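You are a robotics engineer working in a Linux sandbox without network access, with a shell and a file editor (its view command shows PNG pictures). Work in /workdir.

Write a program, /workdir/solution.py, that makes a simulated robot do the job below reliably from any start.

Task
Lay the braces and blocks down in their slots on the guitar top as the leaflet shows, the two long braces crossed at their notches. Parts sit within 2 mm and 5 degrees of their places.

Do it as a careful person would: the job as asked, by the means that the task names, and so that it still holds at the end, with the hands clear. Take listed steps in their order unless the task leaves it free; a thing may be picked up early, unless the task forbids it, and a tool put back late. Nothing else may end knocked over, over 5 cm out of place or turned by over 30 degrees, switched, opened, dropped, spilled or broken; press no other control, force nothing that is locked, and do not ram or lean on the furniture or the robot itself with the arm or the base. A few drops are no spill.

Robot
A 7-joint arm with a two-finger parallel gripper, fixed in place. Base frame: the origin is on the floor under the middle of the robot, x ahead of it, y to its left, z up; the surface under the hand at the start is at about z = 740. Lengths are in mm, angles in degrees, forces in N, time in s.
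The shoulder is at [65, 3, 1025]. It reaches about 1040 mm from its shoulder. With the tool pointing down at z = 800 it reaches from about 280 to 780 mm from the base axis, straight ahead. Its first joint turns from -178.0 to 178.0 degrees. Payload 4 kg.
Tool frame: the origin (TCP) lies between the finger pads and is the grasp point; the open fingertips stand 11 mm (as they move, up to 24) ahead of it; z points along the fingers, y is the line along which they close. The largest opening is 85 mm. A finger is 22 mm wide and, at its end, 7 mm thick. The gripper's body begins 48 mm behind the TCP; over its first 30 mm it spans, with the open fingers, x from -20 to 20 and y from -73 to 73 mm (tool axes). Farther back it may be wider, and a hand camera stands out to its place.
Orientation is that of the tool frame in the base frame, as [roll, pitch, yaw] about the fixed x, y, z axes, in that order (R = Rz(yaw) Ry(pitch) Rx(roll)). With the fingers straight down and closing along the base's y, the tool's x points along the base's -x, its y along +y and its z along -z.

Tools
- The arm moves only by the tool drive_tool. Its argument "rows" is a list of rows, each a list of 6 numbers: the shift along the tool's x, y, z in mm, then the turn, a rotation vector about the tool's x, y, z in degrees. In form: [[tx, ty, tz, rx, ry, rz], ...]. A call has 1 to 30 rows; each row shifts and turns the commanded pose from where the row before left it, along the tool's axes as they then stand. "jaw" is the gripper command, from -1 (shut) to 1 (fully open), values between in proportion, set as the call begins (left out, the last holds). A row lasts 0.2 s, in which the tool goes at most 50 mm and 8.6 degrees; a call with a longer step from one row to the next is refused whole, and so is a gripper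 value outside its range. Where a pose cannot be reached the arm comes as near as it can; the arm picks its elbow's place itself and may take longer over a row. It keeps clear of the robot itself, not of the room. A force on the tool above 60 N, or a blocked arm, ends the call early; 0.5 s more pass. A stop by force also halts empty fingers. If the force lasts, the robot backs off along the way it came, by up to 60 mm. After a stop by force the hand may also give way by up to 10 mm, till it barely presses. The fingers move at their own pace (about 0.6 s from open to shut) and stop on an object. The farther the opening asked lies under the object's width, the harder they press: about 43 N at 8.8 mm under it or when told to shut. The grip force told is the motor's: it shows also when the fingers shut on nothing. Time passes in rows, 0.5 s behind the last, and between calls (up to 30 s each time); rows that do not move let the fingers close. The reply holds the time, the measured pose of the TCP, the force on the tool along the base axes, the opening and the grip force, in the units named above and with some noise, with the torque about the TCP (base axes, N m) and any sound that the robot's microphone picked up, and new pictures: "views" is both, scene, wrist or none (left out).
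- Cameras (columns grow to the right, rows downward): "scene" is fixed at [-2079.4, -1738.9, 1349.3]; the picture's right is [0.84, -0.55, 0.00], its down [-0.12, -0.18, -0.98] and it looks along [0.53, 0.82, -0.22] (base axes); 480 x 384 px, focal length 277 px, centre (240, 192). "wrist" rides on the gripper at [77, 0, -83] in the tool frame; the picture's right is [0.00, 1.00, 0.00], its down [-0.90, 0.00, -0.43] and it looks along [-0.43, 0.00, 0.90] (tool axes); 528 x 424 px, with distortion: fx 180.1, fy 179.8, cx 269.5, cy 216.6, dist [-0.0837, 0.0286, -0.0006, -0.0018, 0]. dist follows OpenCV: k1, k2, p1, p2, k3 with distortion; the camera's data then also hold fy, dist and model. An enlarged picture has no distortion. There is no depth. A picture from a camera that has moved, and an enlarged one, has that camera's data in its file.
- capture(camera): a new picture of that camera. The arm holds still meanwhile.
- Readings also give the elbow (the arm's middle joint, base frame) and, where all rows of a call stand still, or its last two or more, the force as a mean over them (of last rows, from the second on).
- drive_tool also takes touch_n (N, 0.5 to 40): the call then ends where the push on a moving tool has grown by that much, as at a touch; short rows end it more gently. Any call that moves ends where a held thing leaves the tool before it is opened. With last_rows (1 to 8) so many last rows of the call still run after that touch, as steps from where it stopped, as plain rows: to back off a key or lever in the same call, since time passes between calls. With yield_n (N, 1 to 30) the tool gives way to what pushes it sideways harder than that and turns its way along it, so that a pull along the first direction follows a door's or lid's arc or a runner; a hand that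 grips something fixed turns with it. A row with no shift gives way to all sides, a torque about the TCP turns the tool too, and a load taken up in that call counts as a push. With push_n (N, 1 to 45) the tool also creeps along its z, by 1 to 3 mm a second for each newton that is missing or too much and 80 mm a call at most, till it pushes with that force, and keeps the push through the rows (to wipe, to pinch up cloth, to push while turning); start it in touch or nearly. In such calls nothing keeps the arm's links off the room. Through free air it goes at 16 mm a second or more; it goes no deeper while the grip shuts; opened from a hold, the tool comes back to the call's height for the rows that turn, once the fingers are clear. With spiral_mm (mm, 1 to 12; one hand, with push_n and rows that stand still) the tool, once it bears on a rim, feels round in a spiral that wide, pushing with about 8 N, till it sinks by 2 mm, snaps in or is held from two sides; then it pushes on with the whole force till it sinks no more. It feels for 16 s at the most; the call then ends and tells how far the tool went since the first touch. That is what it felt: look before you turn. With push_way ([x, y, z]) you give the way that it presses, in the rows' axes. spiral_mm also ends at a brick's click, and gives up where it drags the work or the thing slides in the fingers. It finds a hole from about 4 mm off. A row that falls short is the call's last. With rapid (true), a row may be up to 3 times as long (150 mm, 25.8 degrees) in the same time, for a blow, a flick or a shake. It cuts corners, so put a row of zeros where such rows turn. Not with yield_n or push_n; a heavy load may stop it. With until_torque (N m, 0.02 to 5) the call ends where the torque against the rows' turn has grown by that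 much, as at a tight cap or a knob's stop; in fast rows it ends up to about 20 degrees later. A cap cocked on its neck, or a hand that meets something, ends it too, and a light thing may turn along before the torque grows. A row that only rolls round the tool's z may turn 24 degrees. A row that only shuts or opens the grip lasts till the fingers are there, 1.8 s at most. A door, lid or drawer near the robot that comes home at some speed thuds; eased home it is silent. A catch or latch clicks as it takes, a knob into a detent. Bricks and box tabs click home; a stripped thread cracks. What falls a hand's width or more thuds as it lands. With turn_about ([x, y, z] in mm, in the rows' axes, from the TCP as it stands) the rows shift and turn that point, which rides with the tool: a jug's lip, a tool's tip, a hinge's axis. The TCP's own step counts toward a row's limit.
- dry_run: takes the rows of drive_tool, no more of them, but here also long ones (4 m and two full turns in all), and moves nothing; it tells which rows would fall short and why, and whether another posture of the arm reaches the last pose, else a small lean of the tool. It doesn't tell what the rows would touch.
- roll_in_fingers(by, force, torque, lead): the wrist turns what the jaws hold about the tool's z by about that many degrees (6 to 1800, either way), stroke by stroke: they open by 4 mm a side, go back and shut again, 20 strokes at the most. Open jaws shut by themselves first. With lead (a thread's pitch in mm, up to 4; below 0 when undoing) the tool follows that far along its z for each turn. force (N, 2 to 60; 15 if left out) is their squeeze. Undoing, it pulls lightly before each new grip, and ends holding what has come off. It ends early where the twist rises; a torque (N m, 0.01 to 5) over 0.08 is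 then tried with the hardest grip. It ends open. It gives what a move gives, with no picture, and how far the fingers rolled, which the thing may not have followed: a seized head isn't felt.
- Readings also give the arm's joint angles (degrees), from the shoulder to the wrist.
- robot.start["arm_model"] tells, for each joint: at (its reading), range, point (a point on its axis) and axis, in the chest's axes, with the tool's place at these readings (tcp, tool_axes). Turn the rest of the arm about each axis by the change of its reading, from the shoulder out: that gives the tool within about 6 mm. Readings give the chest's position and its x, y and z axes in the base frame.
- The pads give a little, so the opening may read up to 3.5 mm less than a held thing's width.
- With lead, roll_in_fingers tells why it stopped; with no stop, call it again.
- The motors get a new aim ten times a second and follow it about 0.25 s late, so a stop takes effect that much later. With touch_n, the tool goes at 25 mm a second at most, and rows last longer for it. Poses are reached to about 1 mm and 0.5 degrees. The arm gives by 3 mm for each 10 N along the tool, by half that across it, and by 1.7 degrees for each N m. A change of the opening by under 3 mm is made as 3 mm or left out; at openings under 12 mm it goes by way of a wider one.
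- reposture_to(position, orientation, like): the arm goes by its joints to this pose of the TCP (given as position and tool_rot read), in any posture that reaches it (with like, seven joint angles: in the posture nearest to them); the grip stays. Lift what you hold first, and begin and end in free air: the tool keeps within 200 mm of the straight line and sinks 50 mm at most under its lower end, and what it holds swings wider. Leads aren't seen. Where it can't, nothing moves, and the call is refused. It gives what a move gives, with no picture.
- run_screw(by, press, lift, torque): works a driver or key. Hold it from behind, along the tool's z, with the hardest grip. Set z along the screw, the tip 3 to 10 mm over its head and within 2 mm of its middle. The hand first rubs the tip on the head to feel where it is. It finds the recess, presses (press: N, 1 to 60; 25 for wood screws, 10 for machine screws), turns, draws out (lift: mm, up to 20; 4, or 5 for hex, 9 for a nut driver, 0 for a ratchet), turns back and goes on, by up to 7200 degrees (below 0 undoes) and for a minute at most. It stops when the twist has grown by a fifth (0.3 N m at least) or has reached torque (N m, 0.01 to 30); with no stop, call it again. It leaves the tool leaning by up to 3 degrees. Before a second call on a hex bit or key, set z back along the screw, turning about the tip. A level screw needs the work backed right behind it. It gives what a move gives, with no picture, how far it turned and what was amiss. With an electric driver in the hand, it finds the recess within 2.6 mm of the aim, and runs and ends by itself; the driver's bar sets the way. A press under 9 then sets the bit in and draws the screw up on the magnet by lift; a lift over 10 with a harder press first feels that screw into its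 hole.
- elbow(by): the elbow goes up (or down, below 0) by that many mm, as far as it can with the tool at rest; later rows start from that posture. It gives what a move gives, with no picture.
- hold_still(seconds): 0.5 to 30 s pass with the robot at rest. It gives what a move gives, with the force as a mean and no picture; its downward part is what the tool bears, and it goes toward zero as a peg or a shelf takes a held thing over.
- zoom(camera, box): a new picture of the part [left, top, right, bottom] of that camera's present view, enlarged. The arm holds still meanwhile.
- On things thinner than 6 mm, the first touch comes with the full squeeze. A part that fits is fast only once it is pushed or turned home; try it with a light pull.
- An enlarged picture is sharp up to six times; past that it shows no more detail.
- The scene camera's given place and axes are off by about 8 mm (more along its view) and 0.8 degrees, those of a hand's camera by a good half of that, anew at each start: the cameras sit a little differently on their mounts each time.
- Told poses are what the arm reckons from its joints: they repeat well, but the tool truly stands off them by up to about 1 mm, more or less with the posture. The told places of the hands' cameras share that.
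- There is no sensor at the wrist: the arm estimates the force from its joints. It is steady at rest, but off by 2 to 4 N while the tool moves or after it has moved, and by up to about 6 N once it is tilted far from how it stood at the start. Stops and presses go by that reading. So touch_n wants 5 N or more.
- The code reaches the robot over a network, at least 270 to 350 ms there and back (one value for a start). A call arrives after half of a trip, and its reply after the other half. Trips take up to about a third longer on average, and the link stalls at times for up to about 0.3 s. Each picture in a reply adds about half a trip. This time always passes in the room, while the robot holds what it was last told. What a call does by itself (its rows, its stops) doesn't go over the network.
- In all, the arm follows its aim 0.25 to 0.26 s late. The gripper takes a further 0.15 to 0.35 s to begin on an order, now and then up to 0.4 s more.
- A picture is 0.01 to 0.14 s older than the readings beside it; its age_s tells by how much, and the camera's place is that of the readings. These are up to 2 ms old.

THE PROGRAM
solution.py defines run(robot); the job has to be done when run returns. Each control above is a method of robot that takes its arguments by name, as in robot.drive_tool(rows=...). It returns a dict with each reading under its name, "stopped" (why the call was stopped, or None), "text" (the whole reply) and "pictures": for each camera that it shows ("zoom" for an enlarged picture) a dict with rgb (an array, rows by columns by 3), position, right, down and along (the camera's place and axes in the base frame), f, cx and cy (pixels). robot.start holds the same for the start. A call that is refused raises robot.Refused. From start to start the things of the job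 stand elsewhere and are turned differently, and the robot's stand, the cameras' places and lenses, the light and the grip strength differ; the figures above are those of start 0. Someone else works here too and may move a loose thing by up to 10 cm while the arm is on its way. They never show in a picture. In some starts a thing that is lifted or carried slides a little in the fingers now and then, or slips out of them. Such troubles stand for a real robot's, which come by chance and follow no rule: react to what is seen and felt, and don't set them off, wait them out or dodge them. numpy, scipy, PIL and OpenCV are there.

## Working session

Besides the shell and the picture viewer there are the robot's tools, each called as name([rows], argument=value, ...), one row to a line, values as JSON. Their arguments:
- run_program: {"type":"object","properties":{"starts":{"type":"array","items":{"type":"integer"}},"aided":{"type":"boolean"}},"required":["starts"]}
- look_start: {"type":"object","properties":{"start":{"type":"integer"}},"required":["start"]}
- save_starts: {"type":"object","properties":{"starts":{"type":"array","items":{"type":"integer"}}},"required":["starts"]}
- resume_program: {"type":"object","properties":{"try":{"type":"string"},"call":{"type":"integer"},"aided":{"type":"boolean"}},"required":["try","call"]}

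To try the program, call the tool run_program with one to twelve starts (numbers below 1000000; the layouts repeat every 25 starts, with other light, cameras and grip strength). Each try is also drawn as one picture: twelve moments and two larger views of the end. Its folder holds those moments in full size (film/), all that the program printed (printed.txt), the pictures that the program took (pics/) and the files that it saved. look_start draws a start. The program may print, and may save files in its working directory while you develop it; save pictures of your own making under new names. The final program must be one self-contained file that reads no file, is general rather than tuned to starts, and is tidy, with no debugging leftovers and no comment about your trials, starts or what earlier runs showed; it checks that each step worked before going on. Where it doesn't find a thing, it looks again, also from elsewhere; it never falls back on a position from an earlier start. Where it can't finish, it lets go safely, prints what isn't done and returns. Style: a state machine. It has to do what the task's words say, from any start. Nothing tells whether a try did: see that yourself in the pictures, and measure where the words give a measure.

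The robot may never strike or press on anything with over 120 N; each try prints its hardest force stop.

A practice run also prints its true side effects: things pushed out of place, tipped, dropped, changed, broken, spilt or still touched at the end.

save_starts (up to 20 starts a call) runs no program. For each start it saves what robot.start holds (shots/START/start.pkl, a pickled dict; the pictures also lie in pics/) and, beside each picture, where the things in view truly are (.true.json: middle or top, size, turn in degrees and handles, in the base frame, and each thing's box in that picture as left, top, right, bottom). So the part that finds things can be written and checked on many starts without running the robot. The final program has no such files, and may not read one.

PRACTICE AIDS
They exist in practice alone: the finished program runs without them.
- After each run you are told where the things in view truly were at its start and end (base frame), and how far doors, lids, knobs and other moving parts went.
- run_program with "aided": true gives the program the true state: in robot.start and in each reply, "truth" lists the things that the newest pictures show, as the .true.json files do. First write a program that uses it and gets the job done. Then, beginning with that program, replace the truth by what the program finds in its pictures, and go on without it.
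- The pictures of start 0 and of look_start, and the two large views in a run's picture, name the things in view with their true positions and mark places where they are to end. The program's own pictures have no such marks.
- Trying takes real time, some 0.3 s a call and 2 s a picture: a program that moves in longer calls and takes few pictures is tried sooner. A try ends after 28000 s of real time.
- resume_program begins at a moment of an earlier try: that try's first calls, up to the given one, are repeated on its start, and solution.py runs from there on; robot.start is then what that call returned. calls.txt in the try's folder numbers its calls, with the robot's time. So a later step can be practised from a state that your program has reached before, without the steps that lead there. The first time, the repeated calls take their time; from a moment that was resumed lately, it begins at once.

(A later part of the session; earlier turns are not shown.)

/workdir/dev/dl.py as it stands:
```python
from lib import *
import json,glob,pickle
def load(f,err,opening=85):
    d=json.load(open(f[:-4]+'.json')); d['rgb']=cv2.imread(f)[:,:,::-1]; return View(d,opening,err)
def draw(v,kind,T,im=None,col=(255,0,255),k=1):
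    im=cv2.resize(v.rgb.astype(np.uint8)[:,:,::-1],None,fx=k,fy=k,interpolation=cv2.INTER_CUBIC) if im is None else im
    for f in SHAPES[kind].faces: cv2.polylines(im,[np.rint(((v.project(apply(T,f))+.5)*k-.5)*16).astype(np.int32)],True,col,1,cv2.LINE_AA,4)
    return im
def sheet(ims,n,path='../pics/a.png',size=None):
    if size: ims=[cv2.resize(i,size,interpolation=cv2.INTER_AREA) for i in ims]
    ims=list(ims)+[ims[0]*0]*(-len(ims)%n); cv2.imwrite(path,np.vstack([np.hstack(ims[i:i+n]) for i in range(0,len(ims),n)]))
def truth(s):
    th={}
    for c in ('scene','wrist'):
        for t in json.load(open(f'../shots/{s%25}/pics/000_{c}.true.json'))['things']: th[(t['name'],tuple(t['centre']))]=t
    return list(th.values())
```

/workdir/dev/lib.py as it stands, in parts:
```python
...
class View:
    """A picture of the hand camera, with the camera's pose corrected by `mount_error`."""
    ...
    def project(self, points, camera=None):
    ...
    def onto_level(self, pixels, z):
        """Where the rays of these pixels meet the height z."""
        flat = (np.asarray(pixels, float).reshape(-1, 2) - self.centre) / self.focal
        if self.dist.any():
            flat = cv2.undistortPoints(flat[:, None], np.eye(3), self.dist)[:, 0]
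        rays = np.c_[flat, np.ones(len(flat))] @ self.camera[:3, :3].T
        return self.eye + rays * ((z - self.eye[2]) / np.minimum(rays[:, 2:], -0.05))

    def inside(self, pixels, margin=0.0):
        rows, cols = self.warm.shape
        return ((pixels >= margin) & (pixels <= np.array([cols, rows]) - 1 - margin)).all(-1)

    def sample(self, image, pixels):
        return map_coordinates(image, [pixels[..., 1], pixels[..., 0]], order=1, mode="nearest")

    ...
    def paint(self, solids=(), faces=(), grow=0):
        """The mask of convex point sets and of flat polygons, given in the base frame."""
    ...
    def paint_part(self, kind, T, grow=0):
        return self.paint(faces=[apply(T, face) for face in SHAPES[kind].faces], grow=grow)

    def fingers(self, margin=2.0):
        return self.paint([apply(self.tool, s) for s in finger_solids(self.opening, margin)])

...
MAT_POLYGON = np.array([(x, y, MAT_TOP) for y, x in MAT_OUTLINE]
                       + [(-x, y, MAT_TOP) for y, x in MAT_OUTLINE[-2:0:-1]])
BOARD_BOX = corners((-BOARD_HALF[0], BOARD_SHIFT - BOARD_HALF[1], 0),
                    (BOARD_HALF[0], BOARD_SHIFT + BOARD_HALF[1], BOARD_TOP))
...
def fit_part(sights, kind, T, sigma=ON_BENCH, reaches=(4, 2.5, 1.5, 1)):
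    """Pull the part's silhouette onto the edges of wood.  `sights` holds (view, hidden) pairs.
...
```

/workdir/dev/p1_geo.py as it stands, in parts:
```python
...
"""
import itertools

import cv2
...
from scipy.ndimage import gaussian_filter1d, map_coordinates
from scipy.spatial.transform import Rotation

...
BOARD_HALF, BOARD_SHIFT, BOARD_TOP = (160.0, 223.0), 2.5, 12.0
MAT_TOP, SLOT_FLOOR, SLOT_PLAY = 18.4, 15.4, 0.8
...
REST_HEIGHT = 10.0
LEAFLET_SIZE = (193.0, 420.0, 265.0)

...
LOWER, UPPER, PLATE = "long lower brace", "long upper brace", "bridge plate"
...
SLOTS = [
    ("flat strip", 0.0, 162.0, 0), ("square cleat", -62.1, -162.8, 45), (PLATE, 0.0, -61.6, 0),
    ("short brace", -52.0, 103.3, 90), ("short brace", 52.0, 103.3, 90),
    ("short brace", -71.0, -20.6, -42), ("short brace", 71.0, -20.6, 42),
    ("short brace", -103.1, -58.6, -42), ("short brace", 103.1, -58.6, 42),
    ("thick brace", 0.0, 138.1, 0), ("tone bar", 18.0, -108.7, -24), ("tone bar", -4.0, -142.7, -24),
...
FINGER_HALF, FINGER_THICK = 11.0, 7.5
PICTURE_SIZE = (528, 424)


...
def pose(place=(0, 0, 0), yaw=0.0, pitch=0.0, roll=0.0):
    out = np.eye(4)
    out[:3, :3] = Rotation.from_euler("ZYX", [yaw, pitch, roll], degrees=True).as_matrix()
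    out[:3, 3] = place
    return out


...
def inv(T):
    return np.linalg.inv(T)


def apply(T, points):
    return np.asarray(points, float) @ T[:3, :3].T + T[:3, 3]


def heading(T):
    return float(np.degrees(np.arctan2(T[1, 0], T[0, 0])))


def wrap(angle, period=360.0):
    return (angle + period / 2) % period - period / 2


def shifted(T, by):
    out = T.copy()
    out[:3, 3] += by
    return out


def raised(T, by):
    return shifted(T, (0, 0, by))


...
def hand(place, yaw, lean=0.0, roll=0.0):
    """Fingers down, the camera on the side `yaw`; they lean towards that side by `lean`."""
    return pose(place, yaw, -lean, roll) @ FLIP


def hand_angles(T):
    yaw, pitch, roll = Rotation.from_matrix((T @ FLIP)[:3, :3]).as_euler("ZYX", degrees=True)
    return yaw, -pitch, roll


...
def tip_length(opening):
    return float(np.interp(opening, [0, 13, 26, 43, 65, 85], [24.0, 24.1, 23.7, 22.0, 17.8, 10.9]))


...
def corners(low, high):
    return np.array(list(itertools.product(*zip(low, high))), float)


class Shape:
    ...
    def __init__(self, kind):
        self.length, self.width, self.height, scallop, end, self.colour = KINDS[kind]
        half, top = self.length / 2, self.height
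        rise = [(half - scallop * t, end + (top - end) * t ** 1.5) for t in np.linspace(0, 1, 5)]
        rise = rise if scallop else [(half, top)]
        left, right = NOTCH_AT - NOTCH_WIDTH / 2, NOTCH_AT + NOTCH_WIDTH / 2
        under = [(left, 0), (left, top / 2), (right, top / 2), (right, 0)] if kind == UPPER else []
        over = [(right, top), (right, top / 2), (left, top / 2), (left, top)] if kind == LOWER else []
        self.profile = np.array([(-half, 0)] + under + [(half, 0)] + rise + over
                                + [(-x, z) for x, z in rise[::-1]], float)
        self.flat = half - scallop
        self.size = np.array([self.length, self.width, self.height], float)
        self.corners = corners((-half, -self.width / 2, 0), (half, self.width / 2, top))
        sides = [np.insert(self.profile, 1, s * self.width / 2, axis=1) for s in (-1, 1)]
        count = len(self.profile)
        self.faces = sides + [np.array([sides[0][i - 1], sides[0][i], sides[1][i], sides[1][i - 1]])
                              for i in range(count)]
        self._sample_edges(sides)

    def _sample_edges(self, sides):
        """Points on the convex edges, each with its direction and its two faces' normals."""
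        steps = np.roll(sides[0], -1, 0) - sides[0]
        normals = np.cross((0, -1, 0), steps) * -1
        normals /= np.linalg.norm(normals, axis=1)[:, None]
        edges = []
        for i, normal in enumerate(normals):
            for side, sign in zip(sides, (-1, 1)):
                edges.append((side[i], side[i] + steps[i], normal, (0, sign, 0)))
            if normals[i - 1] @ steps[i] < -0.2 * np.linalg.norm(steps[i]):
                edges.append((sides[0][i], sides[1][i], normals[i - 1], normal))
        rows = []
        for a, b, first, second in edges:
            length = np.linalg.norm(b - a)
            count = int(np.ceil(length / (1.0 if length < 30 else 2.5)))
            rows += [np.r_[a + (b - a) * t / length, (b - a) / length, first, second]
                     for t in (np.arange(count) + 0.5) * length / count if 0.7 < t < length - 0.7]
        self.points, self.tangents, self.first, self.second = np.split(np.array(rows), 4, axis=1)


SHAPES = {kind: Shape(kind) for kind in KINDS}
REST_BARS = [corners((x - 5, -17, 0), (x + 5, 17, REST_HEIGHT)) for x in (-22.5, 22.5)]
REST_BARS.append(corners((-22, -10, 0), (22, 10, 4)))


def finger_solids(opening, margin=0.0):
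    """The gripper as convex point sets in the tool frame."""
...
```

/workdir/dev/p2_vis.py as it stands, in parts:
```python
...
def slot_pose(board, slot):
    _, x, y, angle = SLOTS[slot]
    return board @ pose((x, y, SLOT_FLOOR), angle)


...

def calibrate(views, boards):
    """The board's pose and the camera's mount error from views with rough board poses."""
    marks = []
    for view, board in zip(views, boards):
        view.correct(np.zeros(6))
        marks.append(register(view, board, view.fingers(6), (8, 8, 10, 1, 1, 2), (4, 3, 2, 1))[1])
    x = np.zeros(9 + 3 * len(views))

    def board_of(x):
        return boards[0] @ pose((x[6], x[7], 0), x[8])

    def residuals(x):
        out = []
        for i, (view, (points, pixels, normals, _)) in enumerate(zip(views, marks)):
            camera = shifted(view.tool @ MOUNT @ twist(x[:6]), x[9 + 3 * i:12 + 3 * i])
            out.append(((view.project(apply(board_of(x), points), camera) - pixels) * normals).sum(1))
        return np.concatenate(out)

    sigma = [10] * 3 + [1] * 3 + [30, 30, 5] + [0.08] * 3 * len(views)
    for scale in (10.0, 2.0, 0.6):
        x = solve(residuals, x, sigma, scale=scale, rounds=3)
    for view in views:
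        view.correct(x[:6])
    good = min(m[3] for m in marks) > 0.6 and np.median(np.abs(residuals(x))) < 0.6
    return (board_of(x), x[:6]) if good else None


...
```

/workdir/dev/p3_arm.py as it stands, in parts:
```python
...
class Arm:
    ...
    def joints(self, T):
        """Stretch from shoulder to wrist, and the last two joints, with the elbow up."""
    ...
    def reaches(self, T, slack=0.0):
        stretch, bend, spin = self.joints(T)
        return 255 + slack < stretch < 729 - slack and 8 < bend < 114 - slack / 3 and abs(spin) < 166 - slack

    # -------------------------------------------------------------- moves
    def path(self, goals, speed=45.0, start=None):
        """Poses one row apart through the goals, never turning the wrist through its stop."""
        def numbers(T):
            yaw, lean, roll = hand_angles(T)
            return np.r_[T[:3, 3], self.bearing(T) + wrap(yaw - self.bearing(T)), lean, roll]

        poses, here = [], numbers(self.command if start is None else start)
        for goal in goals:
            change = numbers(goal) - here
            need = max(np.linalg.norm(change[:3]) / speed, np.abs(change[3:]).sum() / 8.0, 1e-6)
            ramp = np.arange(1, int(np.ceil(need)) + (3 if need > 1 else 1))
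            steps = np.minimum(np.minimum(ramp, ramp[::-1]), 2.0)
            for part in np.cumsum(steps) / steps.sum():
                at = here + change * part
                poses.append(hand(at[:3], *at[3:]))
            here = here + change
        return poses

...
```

View /workdir/pics/a.png

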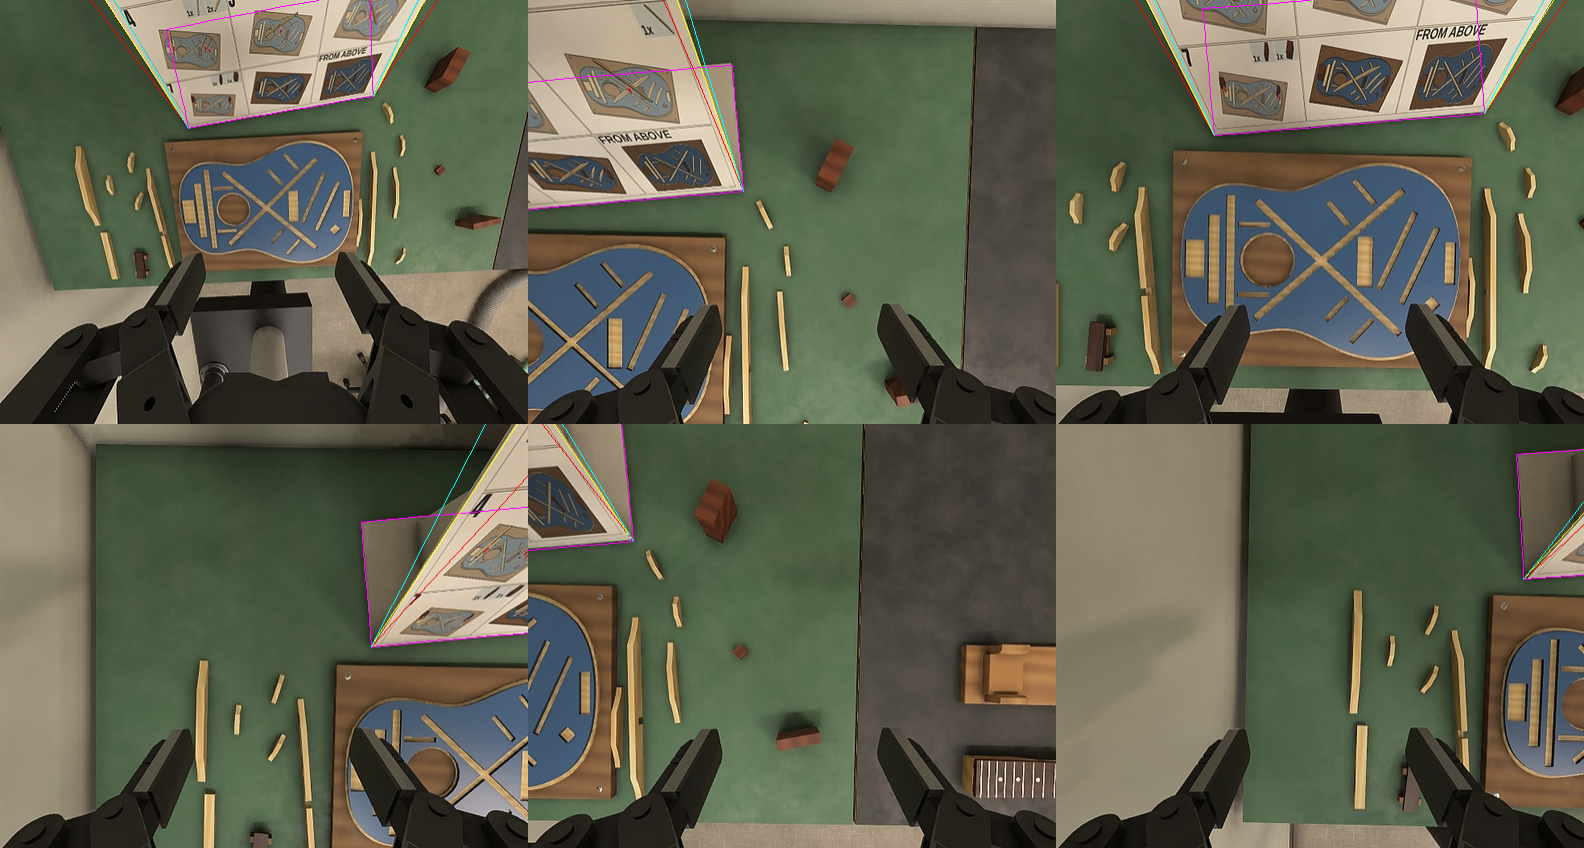

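```bash
cd /workdir/dev; python3 - <<'E'
s=open('p1_geo.py').read()
s=s.replace("from scipy.spatial.transform import Rotation","from scipy.spatial import ConvexHull\nfrom scipy.spatial.transform import Rotation")
s=s.replace("LEAFLET_SIZE = (193.0, 420.0, 265.0)","LEAFLET_HALF, LEAFLET_RIDGE, LEAFLET_HEIGHT = (96.5, 210.0), 48.0, 265.0")
s=s.replace('''    out = np.eye(4)
    out[:3, :3] = Rotation.from_euler("ZYX", [yaw, pitch, roll], degrees=True).as_matrix()
    out[:3, 3] = place
    return out
''','''    angles = np.radians([yaw, pitch, roll])
    (cy, cp, cr), (sy, sp, sr) = np.cos(angles), np.sin(angles)
    return np.array([[cy * cp, cy * sp * sr - sy * cr, cy * sp * cr + sy * sr, place[0]],
                     [sy * cp, sy * sp * sr + cy * cr, sy * sp * cr - cy * sr, place[1]],
                     [-sp, cp * sr, cp * cr, place[2]], [0, 0, 0, 1]])
''')
s=s.replace('''        self._sample_edges(sides)
''','''        self.vertices = np.vstack(sides)
        self._sample_edges(sides)
''')
s=s.replace('''REST_BARS.append(corners((-22, -10, 0), (22, 10, 4)))
''','''REST_BARS.append(corners((-22, -10, 0), (22, 10, 4)))
LEAFLET = np.vstack([corners((-LEAFLET_HALF[0], -LEAFLET_HALF[1], 0), (*LEAFLET_HALF, 4)),
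                     corners((LEAFLET_RIDGE, -LEAFLET_HALF[1], 0), (LEAFLET_RIDGE + 10, LEAFLET_HALF[1], LEAFLET_HEIGHT))])
''')
open('p1_geo.py','w').write(s)
E
cat > p4_scene.py <<'E'


# ------------------------------------------------------------------ what lies on the bench
CELL = 1.5
GRID = np.stack(np.meshgrid(np.arange(-330, 620, CELL), np.arange(-760, 760, CELL), indexing="ij"), -1)


class Part:
    """A brace or block.  A long brace is `sure` once its notch has been seen."""

    def __init__(self, kind, T):
        self.kind, self.pose, self.sure = kind, T, kind not in (LOWER, UPPER)

    @property
    def shape(self):
        return SHAPES[self.kind]

    @property
    def middle(self):
        return apply(self.pose, (0, 0, self.shape.height / 2))

    def solid(self):
        return apply(self.pose, self.shape.vertices)


def bare_bench(view):
    """The pixels that show the green bench."""
    green = (view.woodiness < -0.06) & (view.blueness < -0.02) & (view.brightness > 20)
    level = np.median(view.woodiness[green]) if green.mean() > 0.02 else -0.16
    return (view.woodiness < 0.25 * level + 0.01) & (view.woodiness < -0.02) & (view.blueness < 0)


class Scene:
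    """The board, the bench's bounds in the board frame, the leaflet and the parts."""

    def __init__(self, board):
        self.board, self.level = board, board[2, 3]
        self.bounds = self.leaflet = self.rest = None
        self.loose, self.laid = [], {}

    def parts(self, *without):
        return [p for p in self.loose + list(self.laid.values()) if p not in without]

    def fixtures(self):
        solids = [apply(self.board, BOARD_BOX)]
        solids += [apply(self.board, np.vstack([bout, bout * (1, 1, 0)])) for bout in MAT_BOUTS]
        solids += [] if self.leaflet is None else [apply(self.leaflet, LEAFLET)]
        return solids

    def rest_bars(self):
        return [] if self.rest is None else [apply(self.rest, bar) for bar in REST_BARS]

    def covered(self, view, *without, margin=2.0):
        """The pixels that the fingers, the plate's rest or known parts take up."""
        mask = view.fingers(margin) | view.paint(self.rest_bars()[:2], grow=1)
        for part in self.parts(*without):
            if view.faces(part.solid()):
                mask |= view.paint_part(part.kind, part.pose, grow=2)
        return mask

    def off_bench(self, view):
        """The pixels in which the bench cannot show."""
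        mask = view.paint([s for s in self.fixtures() if view.faces(s)], grow=2)
        rows, cols = mask.shape
        pixels = np.stack(np.meshgrid(np.arange(cols), np.arange(rows)), -1)
        at = apply(inv(self.board), view.onto_level(pixels, self.level))[:, :2]
        return mask | ~((at > self.bounds[0] + 3) & (at < self.bounds[1] - 3)).all(1).reshape(mask.shape)

    # -------------------------------------------------------------- the fixed things
    def votes(self, views, masks, height):
        """For each cell of the grid at this height, how many views have it in their mask."""
        points = apply(self.board, np.dstack([GRID, np.full(GRID.shape[:2], height)]))
        counts = np.zeros((len(masks[0]),) + GRID.shape[:2], np.uint8)
        for view, own in zip(views, masks):
            pixels = view.project(points).astype(np.float32)
            for count, mask in zip(counts, own):
                count += cv2.remap(mask.astype(np.uint8), pixels, None, cv2.INTER_NEAREST)
        return counts

    def map_bench(self, views):
        """Find the bench's edges and the leaflet."""
        masks = [(bare_bench(view) & ~view.fingers(), ~view.fingers()) for view in views]
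        green, seen = self.votes(views, masks, 0.0)
        bare = cv2.morphologyEx((green > 0).astype(np.uint8), cv2.MORPH_OPEN, np.ones((7, 7), np.uint8)) > 0
        spans = [np.flatnonzero(bare.sum(1 - axis) > 60)[[0, -1]] for axis in (0, 1)]
        self.bounds = np.array([GRID[i, j] for i, j in zip(*spans)])
        within = ((GRID > self.bounds[0]) & (GRID < self.bounds[1])).all(-1) & (GRID[..., 0] > BOARD_HALF[0] + 5)
        taken = np.where(within & (seen > 0), np.where(bare, -1.0, 1.0), 0.0).astype(np.float32)
        size, best = int(560 / CELL), (0.0, None)
        local = (np.stack(np.meshgrid(*[np.arange(size)] * 2, indexing="ij"), -1) - size // 2) * CELL
        for angle in np.arange(-30, 30.1, 1.0):
            x, y = np.moveaxis(local @ pose(yaw=angle)[:2, :2], -1, 0)
            depth = np.minimum(x + LEAFLET_HALF[0], LEAFLET_HALF[1] - np.abs(y))
            model = (np.sign(depth) * (np.abs(depth) < 20) * (x < 40)).astype(np.float32)
            match = cv2.filter2D(taken, -1, model, borderType=cv2.BORDER_CONSTANT) / np.abs(model).sum()
            _, score, _, (col, row) = cv2.minMaxLoc(match)
            if score > max(best[0], 0.5):
                best = score, self.board @ pose((*GRID[row, col], 0), angle)
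        self.leaflet = best[1]

    # -------------------------------------------------------------- the parts
    def evidence(self, view, *without):
        """The view, where it can tell nothing, where it shows wood and where the bare bench."""
        unknown = self.covered(view, *without) | self.off_bench(view)
        bare = bare_bench(view)
        return view, unknown, ~unknown & ~bare & (view.warm > 0), ~unknown & bare

    def judge(self, evidence, kind, T, reaches=(5, 3, 1.5)):
        """Fit a part lying on the bench: pose, the area of wood it explains, and its truth (0 to 1)."""
        shape = SHAPES[kind]
        evidence = [e for e in evidence if e[0].inside(e[0].project(apply(T, shape.points[::9]))).any()]
        on_rest = kind == PLATE and T[2, 3] > self.level + 5

        def bars(view, T):
            return view.paint([apply(raised(T, -REST_HEIGHT), bar) for bar in REST_BARS[:2]] if on_rest else [])

        sights = [(view, unknown | bars(view, T)) for view, unknown, _, _ in evidence]
        T, share = fit_part(sights, kind, T, reaches=reaches)
        right = wrong = 0.0
        for view, _, wood, bare in evidence:
            mask = view.paint_part(kind, T) | bars(view, T)
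            area = (np.linalg.norm(T[:3, 3] - view.eye) / view.focal[0]) ** 2
            right, wrong = right + area * (mask & wood).sum(), wrong + area * (mask & bare).sum()
        return T, (right - wrong) * (0.5 + share), min(share + 0.3, 1.0) * right / (right + wrong + 1e-6)

    def guesses(self, cells, dark):
        """The parts and poses that a patch of cells might be."""
        middle, sides, angle = cv2.minAreaRect(cells.astype(np.float32))
        angle, length = (angle, sides[0]) if sides[0] > sides[1] else (angle + 90, sides[1])
        for kind in {SLOTS[slot][0] for slot in range(len(SLOTS)) if slot not in self.laid} - {UPPER} | {LOWER}:
            shape = SHAPES[kind]
            if (shape.colour == "dark") != dark or not 0.6 * shape.length < length + 4 < 1.25 * shape.length + 30:
                continue
            spare = (length - shape.length) / 2
            for along, turn, up in itertools.product((-spare, 0, spare) if abs(spare) > 4 else (0,),
                                                     (0, 30, 60) if shape.length < 20 else (0,),
                                                     (REST_HEIGHT,) if kind == PLATE else (0,)):
                yield kind, self.board @ pose((*middle, up), angle + turn) @ pose((along, 0, 0))

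    def find_parts(self, views):
        """Find the loose parts anew; those that have not moved are kept as they are."""
        known, rest = self.loose, self.rest
        self.loose, self.rest = [], None
        evidence = [self.evidence(view) for view in views]
        for part in known:
            T, _, truth = self.judge(evidence, part.kind, part.pose, reaches=(2, 1.5))
            if truth > 0.8 and np.linalg.norm(T[:3, 3] - part.pose[:3, 3]) < 3:
                self.loose.append(part)
        if any(part.kind == PLATE for part in self.loose) or not any(part.kind == PLATE for part in known):
            self.rest = rest
        for _ in range(2):
            evidence = [self.evidence(view) for view in views]
            masks = [(wood, cv2.erode(bare.astype(np.uint8), np.ones((2, 2), np.uint8)), wood & (view.woodiness > 0.14))
                     for view, _, wood, bare in evidence]
            wood, bare, dark = self.votes(views, masks, 3.0)
            count, labels, stats, _ = cv2.connectedComponentsWithStats(((wood > 0) & (bare == 0)).astype(np.uint8))
            for label in np.flatnonzero(stats[1:, 4] * CELL ** 2 > 100) + 1:
                patch = labels == label
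                tries = [(kind, *self.judge(evidence, kind, T))
                         for kind, T in self.guesses(GRID[patch], dark[patch].sum() > 0.4 * wood[patch].sum())]
                kind, T, _, truth = max(tries, key=lambda t: t[2], default=(None, None, 0, 0))
                if truth > 0.7:
                    self.add(Part(kind, T))

    def add(self, part):
        self.loose.append(part)
        if part.kind == PLATE and part.pose[2, 3] > self.level + 5:
            self.rest = raised(part.pose, -REST_HEIGHT)
E
python3 - <<'E'
s=open('/workdir/dev/p2_vis.py').read()
s=s.replace('''    def sample(self, image''','''    def faces(self, points):
        """Whether a solid lies ahead of the camera."""
        return ((points - self.eye) @ self.camera[:3, 2]).mean() > 10

    def sample(self, image''')
s=s.replace('''BOARD_BOX = corners''','''MAT_BOUTS = [MAT_POLYGON[MAT_POLYGON[:, 1] <= 55], MAT_POLYGON[MAT_POLYGON[:, 1] >= 55]]
BOARD_BOX = corners''')
open('/workdir/dev/p2_vis.py','w').write(s)
E
cat > mk.sh <<'E'
cd /workdir/dev; cat p1_geo.py p2_vis.py p2b_fit.py p3_arm.py p4_scene.py $(ls p5_plan.py p6_job.py 2>/dev/null) > lib.py
E
sh mk.sh
cat > t10.py <<'E'
from dl import *
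import time,sys
for s in (0,1,9,11,19):
    D=pickle.load(open(f'../runs/009_start{s}/d.pkl','rb')); t=time.time()
    vs=[View(d,85,D['err']) for d in D['survey']]; S=Scene(D['board']); S.map_bench(vs); t1=time.time(); S.find_parts(vs)
    L=[t for t in truth(s) if 'leaflet' in t['name']]
    print(s,'bounds',S.bounds.ravel(),'leaf',S.leaflet[:2,3].round(),round(heading(S.leaflet)),[(l['centre'],l['yaw']+90) for l in L],len(S.loose),round(t1-t,1),round(time.time()-t1,1))
    for p in S.loose:
        th=min(truth(s),key=lambda t:np.linalg.norm(p.middle-t['centre'])); d=np.linalg.norm(p.middle-th['centre'])
        if d>2 or th['name'][:4]!=p.kind[:4]: print('   ',p.kind,p.middle.round(),round(heading(p.pose)),'|',(th['name'],round(d,1)) if d<20 else '')
E
python3 t10.py
```

```text
0 bounds [-205.5 -598.   493.5  603.5] leaf [ 676. -525.] -35 [] 15 1.4 1.8
    square cleat [  85. -423.  743.] -11 | 
    short brace [  62. -475.  745.] 115 | 
    thick brace [ 653. -110.  748.] -36 | ('thick brace', np.float64(2.0))
    tail block [ 114. -591.  760.] 40 | 
    flat strip [801. -32. 744.] -34 | ('flat strip', np.float64(2.7))
    tone bar [ 162. -679.  747.] -42 | 
    short brace [ 195. -619.  745.] 122 | 
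    short brace [ 733. -116.  745.] -31 | ('short brace', np.float64(2.7))
    short brace [ 316. -696.  745.] 111 | 
    neck block [ 373. -755.  760.] 104 | ('neck block', np.float64(2.4))
1 bounds [-204. -595.  492.  602.] leaf [763. -44.] 6 [([762.0, -45.0, 873.0], 6.0)] 15 1.4 1.8
    flat strip [345. 401. 744.] 0 | 
    thick brace [523. 414. 748.] 180 | 
    short brace [484. 298. 745.] 152 | 
    short brace [527. 359. 745.] 176 | 
9 bounds [-204.  -595.   492.   600.5] leaf [607. 588.] 48 [] 16 1.4 1.5
    square cleat [541. 126. 744.] -71 | 
    short brace [561. 176. 746.] 73 | 
11 bounds [-202.5 -595.   490.5  600.5] leaf [586. 594.] 45 [] 16 1.3 1.5
    short brace [319. 124. 745.] 140 | 
    bridge plate [-43. 568. 752.] -154 | 
    short brace [ 17. 626. 745.] 69 | 
    short brace [ 21. 675. 745.] -136 | 
    flat strip [-22. 761. 744.] 99 | 
    thick brace [159. 724. 748.] 50 | 
    short brace [104. 752. 745.] -157 | 
19 bounds [-205.5 -596.5  492.   603.5] leaf [561. 697.] 46 [] 15 1.4 1.8
    short brace [ 65. 660. 745.] 56 | 
    thick brace [188. 671. 748.] -135 | ('thick brace', np.float64(2.1))
    short brace [114. 648. 745.] 48 | 
    flat strip [112. 843. 744.] -165 | 
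    short brace [167. 741. 745.] 73 | 
    tone bar [612. 452. 746.] 130 | ('tone bar', np.float64(2.0))
```

```bash
cd /workdir/dev; cat > p5_plan.py <<'E'


# ------------------------------------------------------------------ room for the hand
ABOVE = 70.0
PAD = np.array([(x, 0, -z) for x in np.arange(-10.5, 11) for z in np.arange(0.25, 24, 0.5)])


def skin(points, step):
    """Points about `step` apart on the hull of these points."""
    found = []
    for a, b, c in points[ConvexHull(points).simplices]:
        count = int(max(np.linalg.norm(b - a), np.linalg.norm(c - a), np.linalg.norm(c - b)) / step) + 1
        weights = np.array([(i, j, count - i - j) for i in range(count + 1) for j in range(count + 1 - i)])
        found.append(weights @ np.array([a, b, c]) / count)
    found = np.vstack([points] + found)
    return np.vstack([points, found[np.unique(np.floor(found / step), axis=0, return_index=True)[1]]])


@functools.lru_cache(maxsize=None)
def hand_points(opening):
    body, *fingers = finger_solids(opening)
    housing = [corners((-42, -45, -330), (42, 45, -78)), corners((40, -45, -125), (102, 45, -68))]
    return np.vstack([skin(solid, step) for solid, step in
                      zip([body] + fingers + housing, (10, 3, 6, 3, 6, 25, 12))])


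class Room:
    """The scene's solids, for asking how far points keep off them."""

    def __init__(self, scene, *without, mat=True):
        self.scene = scene
        solids = [s for i, s in enumerate(scene.fixtures()) if mat or i not in (1, 2)]
        solids += scene.rest_bars() + [part.solid() for part in scene.parts(*without)]
        self.solids = [(s.min(0) - 30, s.max(0) + 30, np.unique(ConvexHull(s).equations.round(5), axis=0))
                       for s in solids]
        self.to_board = inv(scene.board)

    def clearance(self, points):
        """The least distance to a solid or a wall, 30 at the most."""
        least = min(30.0, *(self.scene.bounds[1] - apply(self.to_board, points)[:, :2].max(0)))
        lowest, highest = points.min(0), points.max(0)
        for low, high, planes in self.solids:
            if (lowest < high).all() and (highest > low).all():
                near = points[((points > low) & (points < high)).all(1)]
                least = (near @ planes[:, :3].T + planes[:, 3]).max(1).min(initial=least)
        return least

    def around_hand(self, T, opening):
        return self.clearance(apply(T, hand_points(round(opening))))


# ------------------------------------------------------------------ ways to take and lay a part
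Grasp = collections.namedtuple("Grasp", "tool opening width axis direct")


def seatings(kind, T):
    """The poses in which a part of this kind is as good as at T."""
    shape = SHAPES[kind]
    step = 360 if kind in (LOWER, UPPER) else 90 if shape.length == shape.width else 180
    return [T @ pose(yaw=turn) for turn in range(0, 360, step)]


def stance(part):
    """A frame under the part's middle with z upwards, and the part's axes along its x, y and z."""
    turn = part.pose[:3, :3]
    up = int(np.abs(turn[2]).argmax())
    axes = [axis for axis in range(3) if axis != up] + [up]
    frame = np.eye(4)
    frame[:3, 0], frame[:3, 2] = turn[:, axes[0]], turn[:, up] * np.sign(turn[2, up])
    frame[:3, 1] = np.cross(frame[:3, 2], frame[:3, 0])
    frame[:3, 3] = part.middle - frame[:3, 2] * part.shape.size[up] / 2
    return frame, axes


def is_upright(part):
    return part.pose[2, 2] > 0.9


class Planner:
    """Chooses grasps, ways and places that the arm reaches and that touch nothing."""

    def __init__(self, arm, scene):
        self.arm, self.scene = arm, scene

    def workable(self, T):
        return self.arm.reaches(T, 1) and self.arm.reaches(raised(T, ABOVE), 1)

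    def laying(self, part, held, seat, width):
        """The best seat for a part that is held so, with its cost; None if the hand does not fit."""
        room, options = self.room_at_slot, []
        for T in seatings(part.kind, seat):
            tool = T @ inv(held)
            lowest = apply(tool, hand_points(round(width)))[:, 2].min() - self.scene.level
            if tool[2, 2] < -0.85 and lowest > MAT_TOP - 1.2 and self.workable(tool):
                gap = room.around_hand(tool, width + RELEASE)
                if gap > 0.5:
                    options.append((3 * max(0, 3.5 - gap) + (self.arm.joints(tool)[2] / 110) ** 2, T))
        return min(options, key=lambda option: option[0], default=None)

    def holds(self, part, direct):
        """Ways to hold the part, as (cost, closing axis, frame, offset, low, lean, roll, twist)."""
        frame, axes = stance(part)
        shape, height = part.shape, part.shape.size[axes[2]]
        if direct:
            lows = {max(MAT_TOP - SLOT_FLOOR + 0.7, height - d) if height > 5 else 0.8
                    for d in (min(0.62 * height, 19), 0.42 * height, 4.0)}
            tilts = [(lean, 0, 0) for lean in (0, 6, -6, 12, -12, 18, 24) if abs(lean) < 2.2 * height]
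        else:
            lows = {max(1.0, height - 22), max(1.0, 0.45 * height), max(1.0, height - 3.5)}
            tilts = list(itertools.product((0, 10, -10, 20, -20, 30, 40), (0, 7, -7, 14, -14), (0, 20, -20, 35, -35)))
        for turn in (0, 180, 90, 270):
            along, across = axes[:2] if turn % 180 == 0 else axes[1::-1]
            span = shape.size[along]
            if shape.size[across] > 70 or (direct and across != 1 and shape.length != shape.width):
                continue
            best = 42.0 if span > 250 and direct else 0.0
            reach = span / 2 - 8 if not direct else 25 if span > 100 else 0.15 * span
            for offset, low, (lean, roll, skew) in itertools.product(
                    best + reach * np.array([0, 0.3, -0.3, 0.6, -0.6, 1, -1]), lows, tilts):
                top = height if axes[2] != 2 or along else np.interp(-abs(offset), *shape.profile[:-6:-1].T)
                if top - low - (shape.size[across] + 11) * abs(np.sin(np.radians(roll))) > 2.8:
                    cost = (3 * abs(offset - best) / reach + 5 * (low - min(lows)) / height + (lean / 10) ** 2
                            + (roll / 4) ** 2 + (skew / 9) ** 2)
                    yield cost, across, frame @ pose(yaw=turn) @ pose((offset, 0, 0)), top, low, lean, roll, skew

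    def grasp(self, part, seat=None):
        """The best grasp and its cost: one that can lay the part at `seat`, or any if that is None."""
        room, best = Room(self.scene, part), (np.inf, None)
        self.room_at_slot = Room(self.scene, part, mat=False)
        for cost, axis, frame, top, low, lean, roll, skew in sorted(self.holds(part, seat is not None), key=lambda h: h[0]):
            if cost >= best[0]:
                break
            width = part.shape.size[axis]
            tool = hand((0, 0, 0), skew, lean, roll) @ pose((0, 0, -tip_length(width)))
            if not self.arm.reaches(frame @ raised(tool, low), -15):
                continue
            span = width / np.cos(np.radians(skew)) + 2 * FINGER_HALF * abs(np.tan(np.radians(skew)))
            for play in (6.0, 3.5, 2.0):
                opening = max(span + 2 * play, 12.0)
                lowest = min(apply(tool, hand_points(round(o)))[:, 2].min() for o in (width, min(opening, 85)))
                T = raised(tool, low - lowest)
                pad = apply(T, PAD + (0, 0, tip_length(width)))
                T = frame @ shifted(T, -np.r_[pad[pad[:, 2] < top].mean(0)[:2], 0])
                gap = room.around_hand(T, opening) if opening <= 85 and self.workable(T) else -1
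                total = cost + 2.5 * max(0, 4 - gap) + (6 - play) + (self.arm.joints(T)[2] / 110) ** 2
                if gap > 0.7 and total < best[0]:
                    laying = (0, None) if seat is None else self.laying(part, inv(T) @ part.pose, seat, width)
                    if laying is not None and total + laying[0] < best[0]:
                        best = total + laying[0], Grasp(T, opening, width, axis, seat is not None)
        return best

    def free_place(self, part, held, width):
        """The hand's pose for setting the part down in the open, near by and within easy reach."""
        room, scene = Room(self.scene, part), self.scene
        yaw, lean, roll = hand_angles(self.arm.tool)
        options = []
        for x, y, turn in itertools.product(range(-140, 400, 30), range(-540, 541, 30), range(-90, 91, 30)):
            place = apply(scene.board, (x, y, 0))
            tool = hand(place, heading(scene.board) + turn, lean, roll / 2)
            radius = np.linalg.norm((place - self.arm.shoulder)[:2])
            if 370 < radius < 660 and abs(y) > BOARD_HALF[1] + 30:
                away = np.linalg.norm((place - self.arm.tool[:3, 3])[:2])
                options.append((away + abs(wrap(heading(scene.board) + turn - yaw)), tool))
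        options.sort(key=lambda option: option[0])
        for margin in (29.0, 15.0):
            for _, tool in options:
                points = apply(tool @ held, part.shape.points[::3])
                drop = scene.level - points[:, 2].min()
                points, tool = points + (0, 0, drop), raised(tool, drop)
                at = apply(inv(scene.board), points)[:, :2]
                if ((at > scene.bounds[0] + 25).all() and self.workable(tool) and room.clearance(points) > margin
                        and room.around_hand(tool, min(width + 30, 85)) > 8):
                    return tool
        return None

    def nudge(self, part):
        """Start and end of a slanting push on the part's end that swings it into the open."""
        room, (frame, axes), options = Room(self.scene, part), stance(part), []
        for turn, end, side, stroke in itertools.product((0, 180), (1, -1), (1, -1), (22, 16, 11)):
            x = end * (part.shape.size[axes[0]] / 2 + FINGER_HALF + 3)
            ends = [frame @ hand((at, side * aside, tip_length(0) + 1.3), turn)
                    for at, aside in ((x, 3.5), (x - end * (3 + stroke), 3.5 + stroke))]
            gap = min(room.around_hand(T, 0) for T in ends)
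            if gap > 0.7 and all(self.workable(T) for T in ends):
                options.append((stroke + 3 * min(gap, 4) - abs(self.arm.joints(ends[0])[2]) / 100, ends))
        return max(options, key=lambda option: option[0], default=(0, None))[1]

    def route(self, goal, carried=None, points=None):
        """Goals that take the hand, and the points that it carries, up, across and down to `goal`."""
        room, here = Room(self.scene, carried), self.arm.tool
        body = np.vstack([hand_points(round(self.arm.opening))] + ([] if points is None else [points]))

        def lifted(T, height):
            return raised(T, max(0.0, self.scene.level + height - apply(T, body)[:, 2].min()))

        def drawn_in(T, by):
            return shifted(T, -by * self.scene.board[:3, 0])

        best = (-np.inf, None)
        for back, height in itertools.product((0, 80, 160), (48, 66, 110)):
            ends = [lifted(here, height), lifted(goal, height)]
            vias = [drawn_in(T, min(back, max(0.0, apply(room.to_board, T[:3, 3])[0]))) for T in ends]
            goals = [ends[0]] + (vias if back else []) + [ends[1]]
            poses = self.arm.path(goals[1:], 22.0, goals[0], 4.0)
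            if all(self.arm.reaches(T, -6) for T in poses):
                gap = min(room.clearance(apply(T, body)) for T in poses)
                if gap > best[0]:
                    best = gap, goals + [goal]
                if gap > 14:
                    break
        return best[1] if best[0] > 3 else None
E
python3 - <<'E'
s=open('/workdir/dev/p1_geo.py').read()
s=s.replace("import itertools\n","import collections\nimport functools\nimport itertools\n")
s=s.replace("PICTURE_SIZE = (528, 424)","PICTURE_SIZE = (528, 424)\nRELEASE = 6.0")
open('/workdir/dev/p1_geo.py','w').write(s)
s=open('/workdir/dev/p3_arm.py').read()
s=s.replace("def path(self, goals, speed=45.0, start=None):","def path(self, goals, speed=45.0, start=None, turn=8.0):").replace("np.abs(change[3:]).sum() / 8.0","np.abs(change[3:]).sum() / turn")
s=s.replace('''            need = max(''','''            if np.abs(change).max() < 0.2 and goal is not goals[-1]:
                continue
            need = max(''')
open('/workdir/dev/p3_arm.py','w').write(s)
s=open('/workdir/dev/p2_vis.py').read()
s=s.replace('''def calibrate(views, boards):
    """The board's pose and the camera's mount error from views with rough board poses."""''','''def calibrate(views, boards, level):
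    """The board's pose at this level and the camera's mount error, from rough board poses."""''')
s=s.replace("return boards[0] @ pose((x[6], x[7], 0), x[8])","return boards[0] @ pose((x[6], x[7], level - boards[0][2, 3]), x[8])")
open('/workdir/dev/p2_vis.py','w').write(s)
E
sh mk.sh
cat > t11.py <<'E'
from dl import *
import time,sys
class FakeArm(Arm):
    def __init__(s): s.shoulder=np.array([60,0,1024.7]); s.opening=20
for s in (0,1,9,11,19):
    D=pickle.load(open(f'../runs/009_start{s}/d.pkl','rb'))
    vs=[View(d,85,D['err']) for d in D['survey']]; S=Scene(D['board']); S.map_bench(vs); S.find_parts(vs)
    A=FakeArm(); P=Planner(A,S); out=[]; t=time.time()
    for slot,(kind,*_) in enumerate(SLOTS):
        c=[p for p in S.loose if p.kind==kind or (kind==UPPER and p.kind==LOWER)]
        seat=slot_pose(S.board,slot)
        if c:
            p=c[0]; p.kind=kind; cost,g=P.grasp(p,seat); tag=''
            if g is None: cost,g=P.grasp(p); tag='F'
            if g is None: out.append(f'{slot}:NONE nudge {P.nudge(p) is not None}')
            else:
                r=inv(p.pose)@g.tool; a=np.round(hand_angles(r)).astype(int)
                if tag or cost>5: out.append(f'{slot}:{tag}{cost:.0f} {a} o{g.opening:.0f} z{apply(r,(0,0,24))[[0,2]].round(1)}')
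                A.tool=raised(g.tool,25); h=inv(g.tool)@p.pose
                goal=P.free_place(p,h,g.width) if tag else P.laying(p,h,seat,g.width)[1]@inv(h)
                if goal is None or P.route(raised(goal,32),p,apply(h,p.shape.points[::3])) is None: out.append(f'{slot}:NOROUTE')
            S.loose.remove(p)
        S.laid[slot]=Part(kind,seat)
    print(s,round(time.time()-t,1),'; '.join(out))
E
python3 t11.py
```

```text
0 1.5 0:NONE nudge True; 14:F-3 [-90   0   0] o74 z[ 0.  12.4]; 15:F18 [-110   30   -7] o79 z[-3.9 23.5]
1 7.4 0:NONE nudge True; 10:NONE nudge True; 14:F-3 [-90   0   0] o74 z[ 0.  12.4]; 15:F9 [110  10   7] o79 z[-2.3 19.9]
9 2.2 0:NONE nudge False; 2:NONE nudge True; 6:5 [180  12   0] o19 z[1.9 6.5]; 8:6 [ 0 24  0] o19 z[5.9 8.7]; 11:F4 [ 0 10 -7] o20 z[1.6 4.9]; 14:F-3 [-90   0   0] o74 z[-0.  12.4]; 15:F0 [90  0  0] o67 z[-0.  13.7]
11 1.2 0:NONE nudge True; 2:NONE nudge True; 14:F-3 [90  0  0] o74 z[-0.  12.4]; 15:F1 [-90  10   0] o67 z[ 0.  15.7]
19 1.2 0:NONE nudge False; 14:F-3 [90  0  0] o74 z[ 0.  12.4]; 15:F0 [-90   0   0] o67 z[ 0.  13.7]
```

```bash
cd /workdir/dev; python3 - <<'E'
s=open('p1_geo.py').read()
s=s.replace('''        self.flat = half - scallop
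''','''        self.rise = np.array(rise[::-1]).T
''')
s=s.replace('''    def _sample_edges''','''    def top(self, x):
        return float(np.interp(abs(x), *self.rise))

    def _sample_edges''')
open('p1_geo.py','w').write(s)
s=open('p5_plan.py').read()
s=s.replace("np.interp(-abs(offset), *shape.profile[:-6:-1].T)","shape.top(offset)")
s=s.replace("reach = span / 2 - 8 if not direct","reach = max(span / 2 - 8, 5) if not direct")
open('p5_plan.py','w').write(s)
E
sh mk.sh; python3 t11.py
```

```text
0 1.1 
1 7.5 10:NONE nudge True
9 2.3 2:F0 [180   0   0] o34 z[-0.   0.8]; 6:5 [180  12   0] o19 z[1.9 6.5]; 8:6 [ 0 24  0] o19 z[5.9 8.7]; 11:F4 [ 0 10 -7] o20 z[1.6 4.9]
11 1.2 2:F0 [180   0   0] o34 z[0.  0.8]
19 1.3 0:F17 [-160   30    7] o37 z[-7.   8.1]
```

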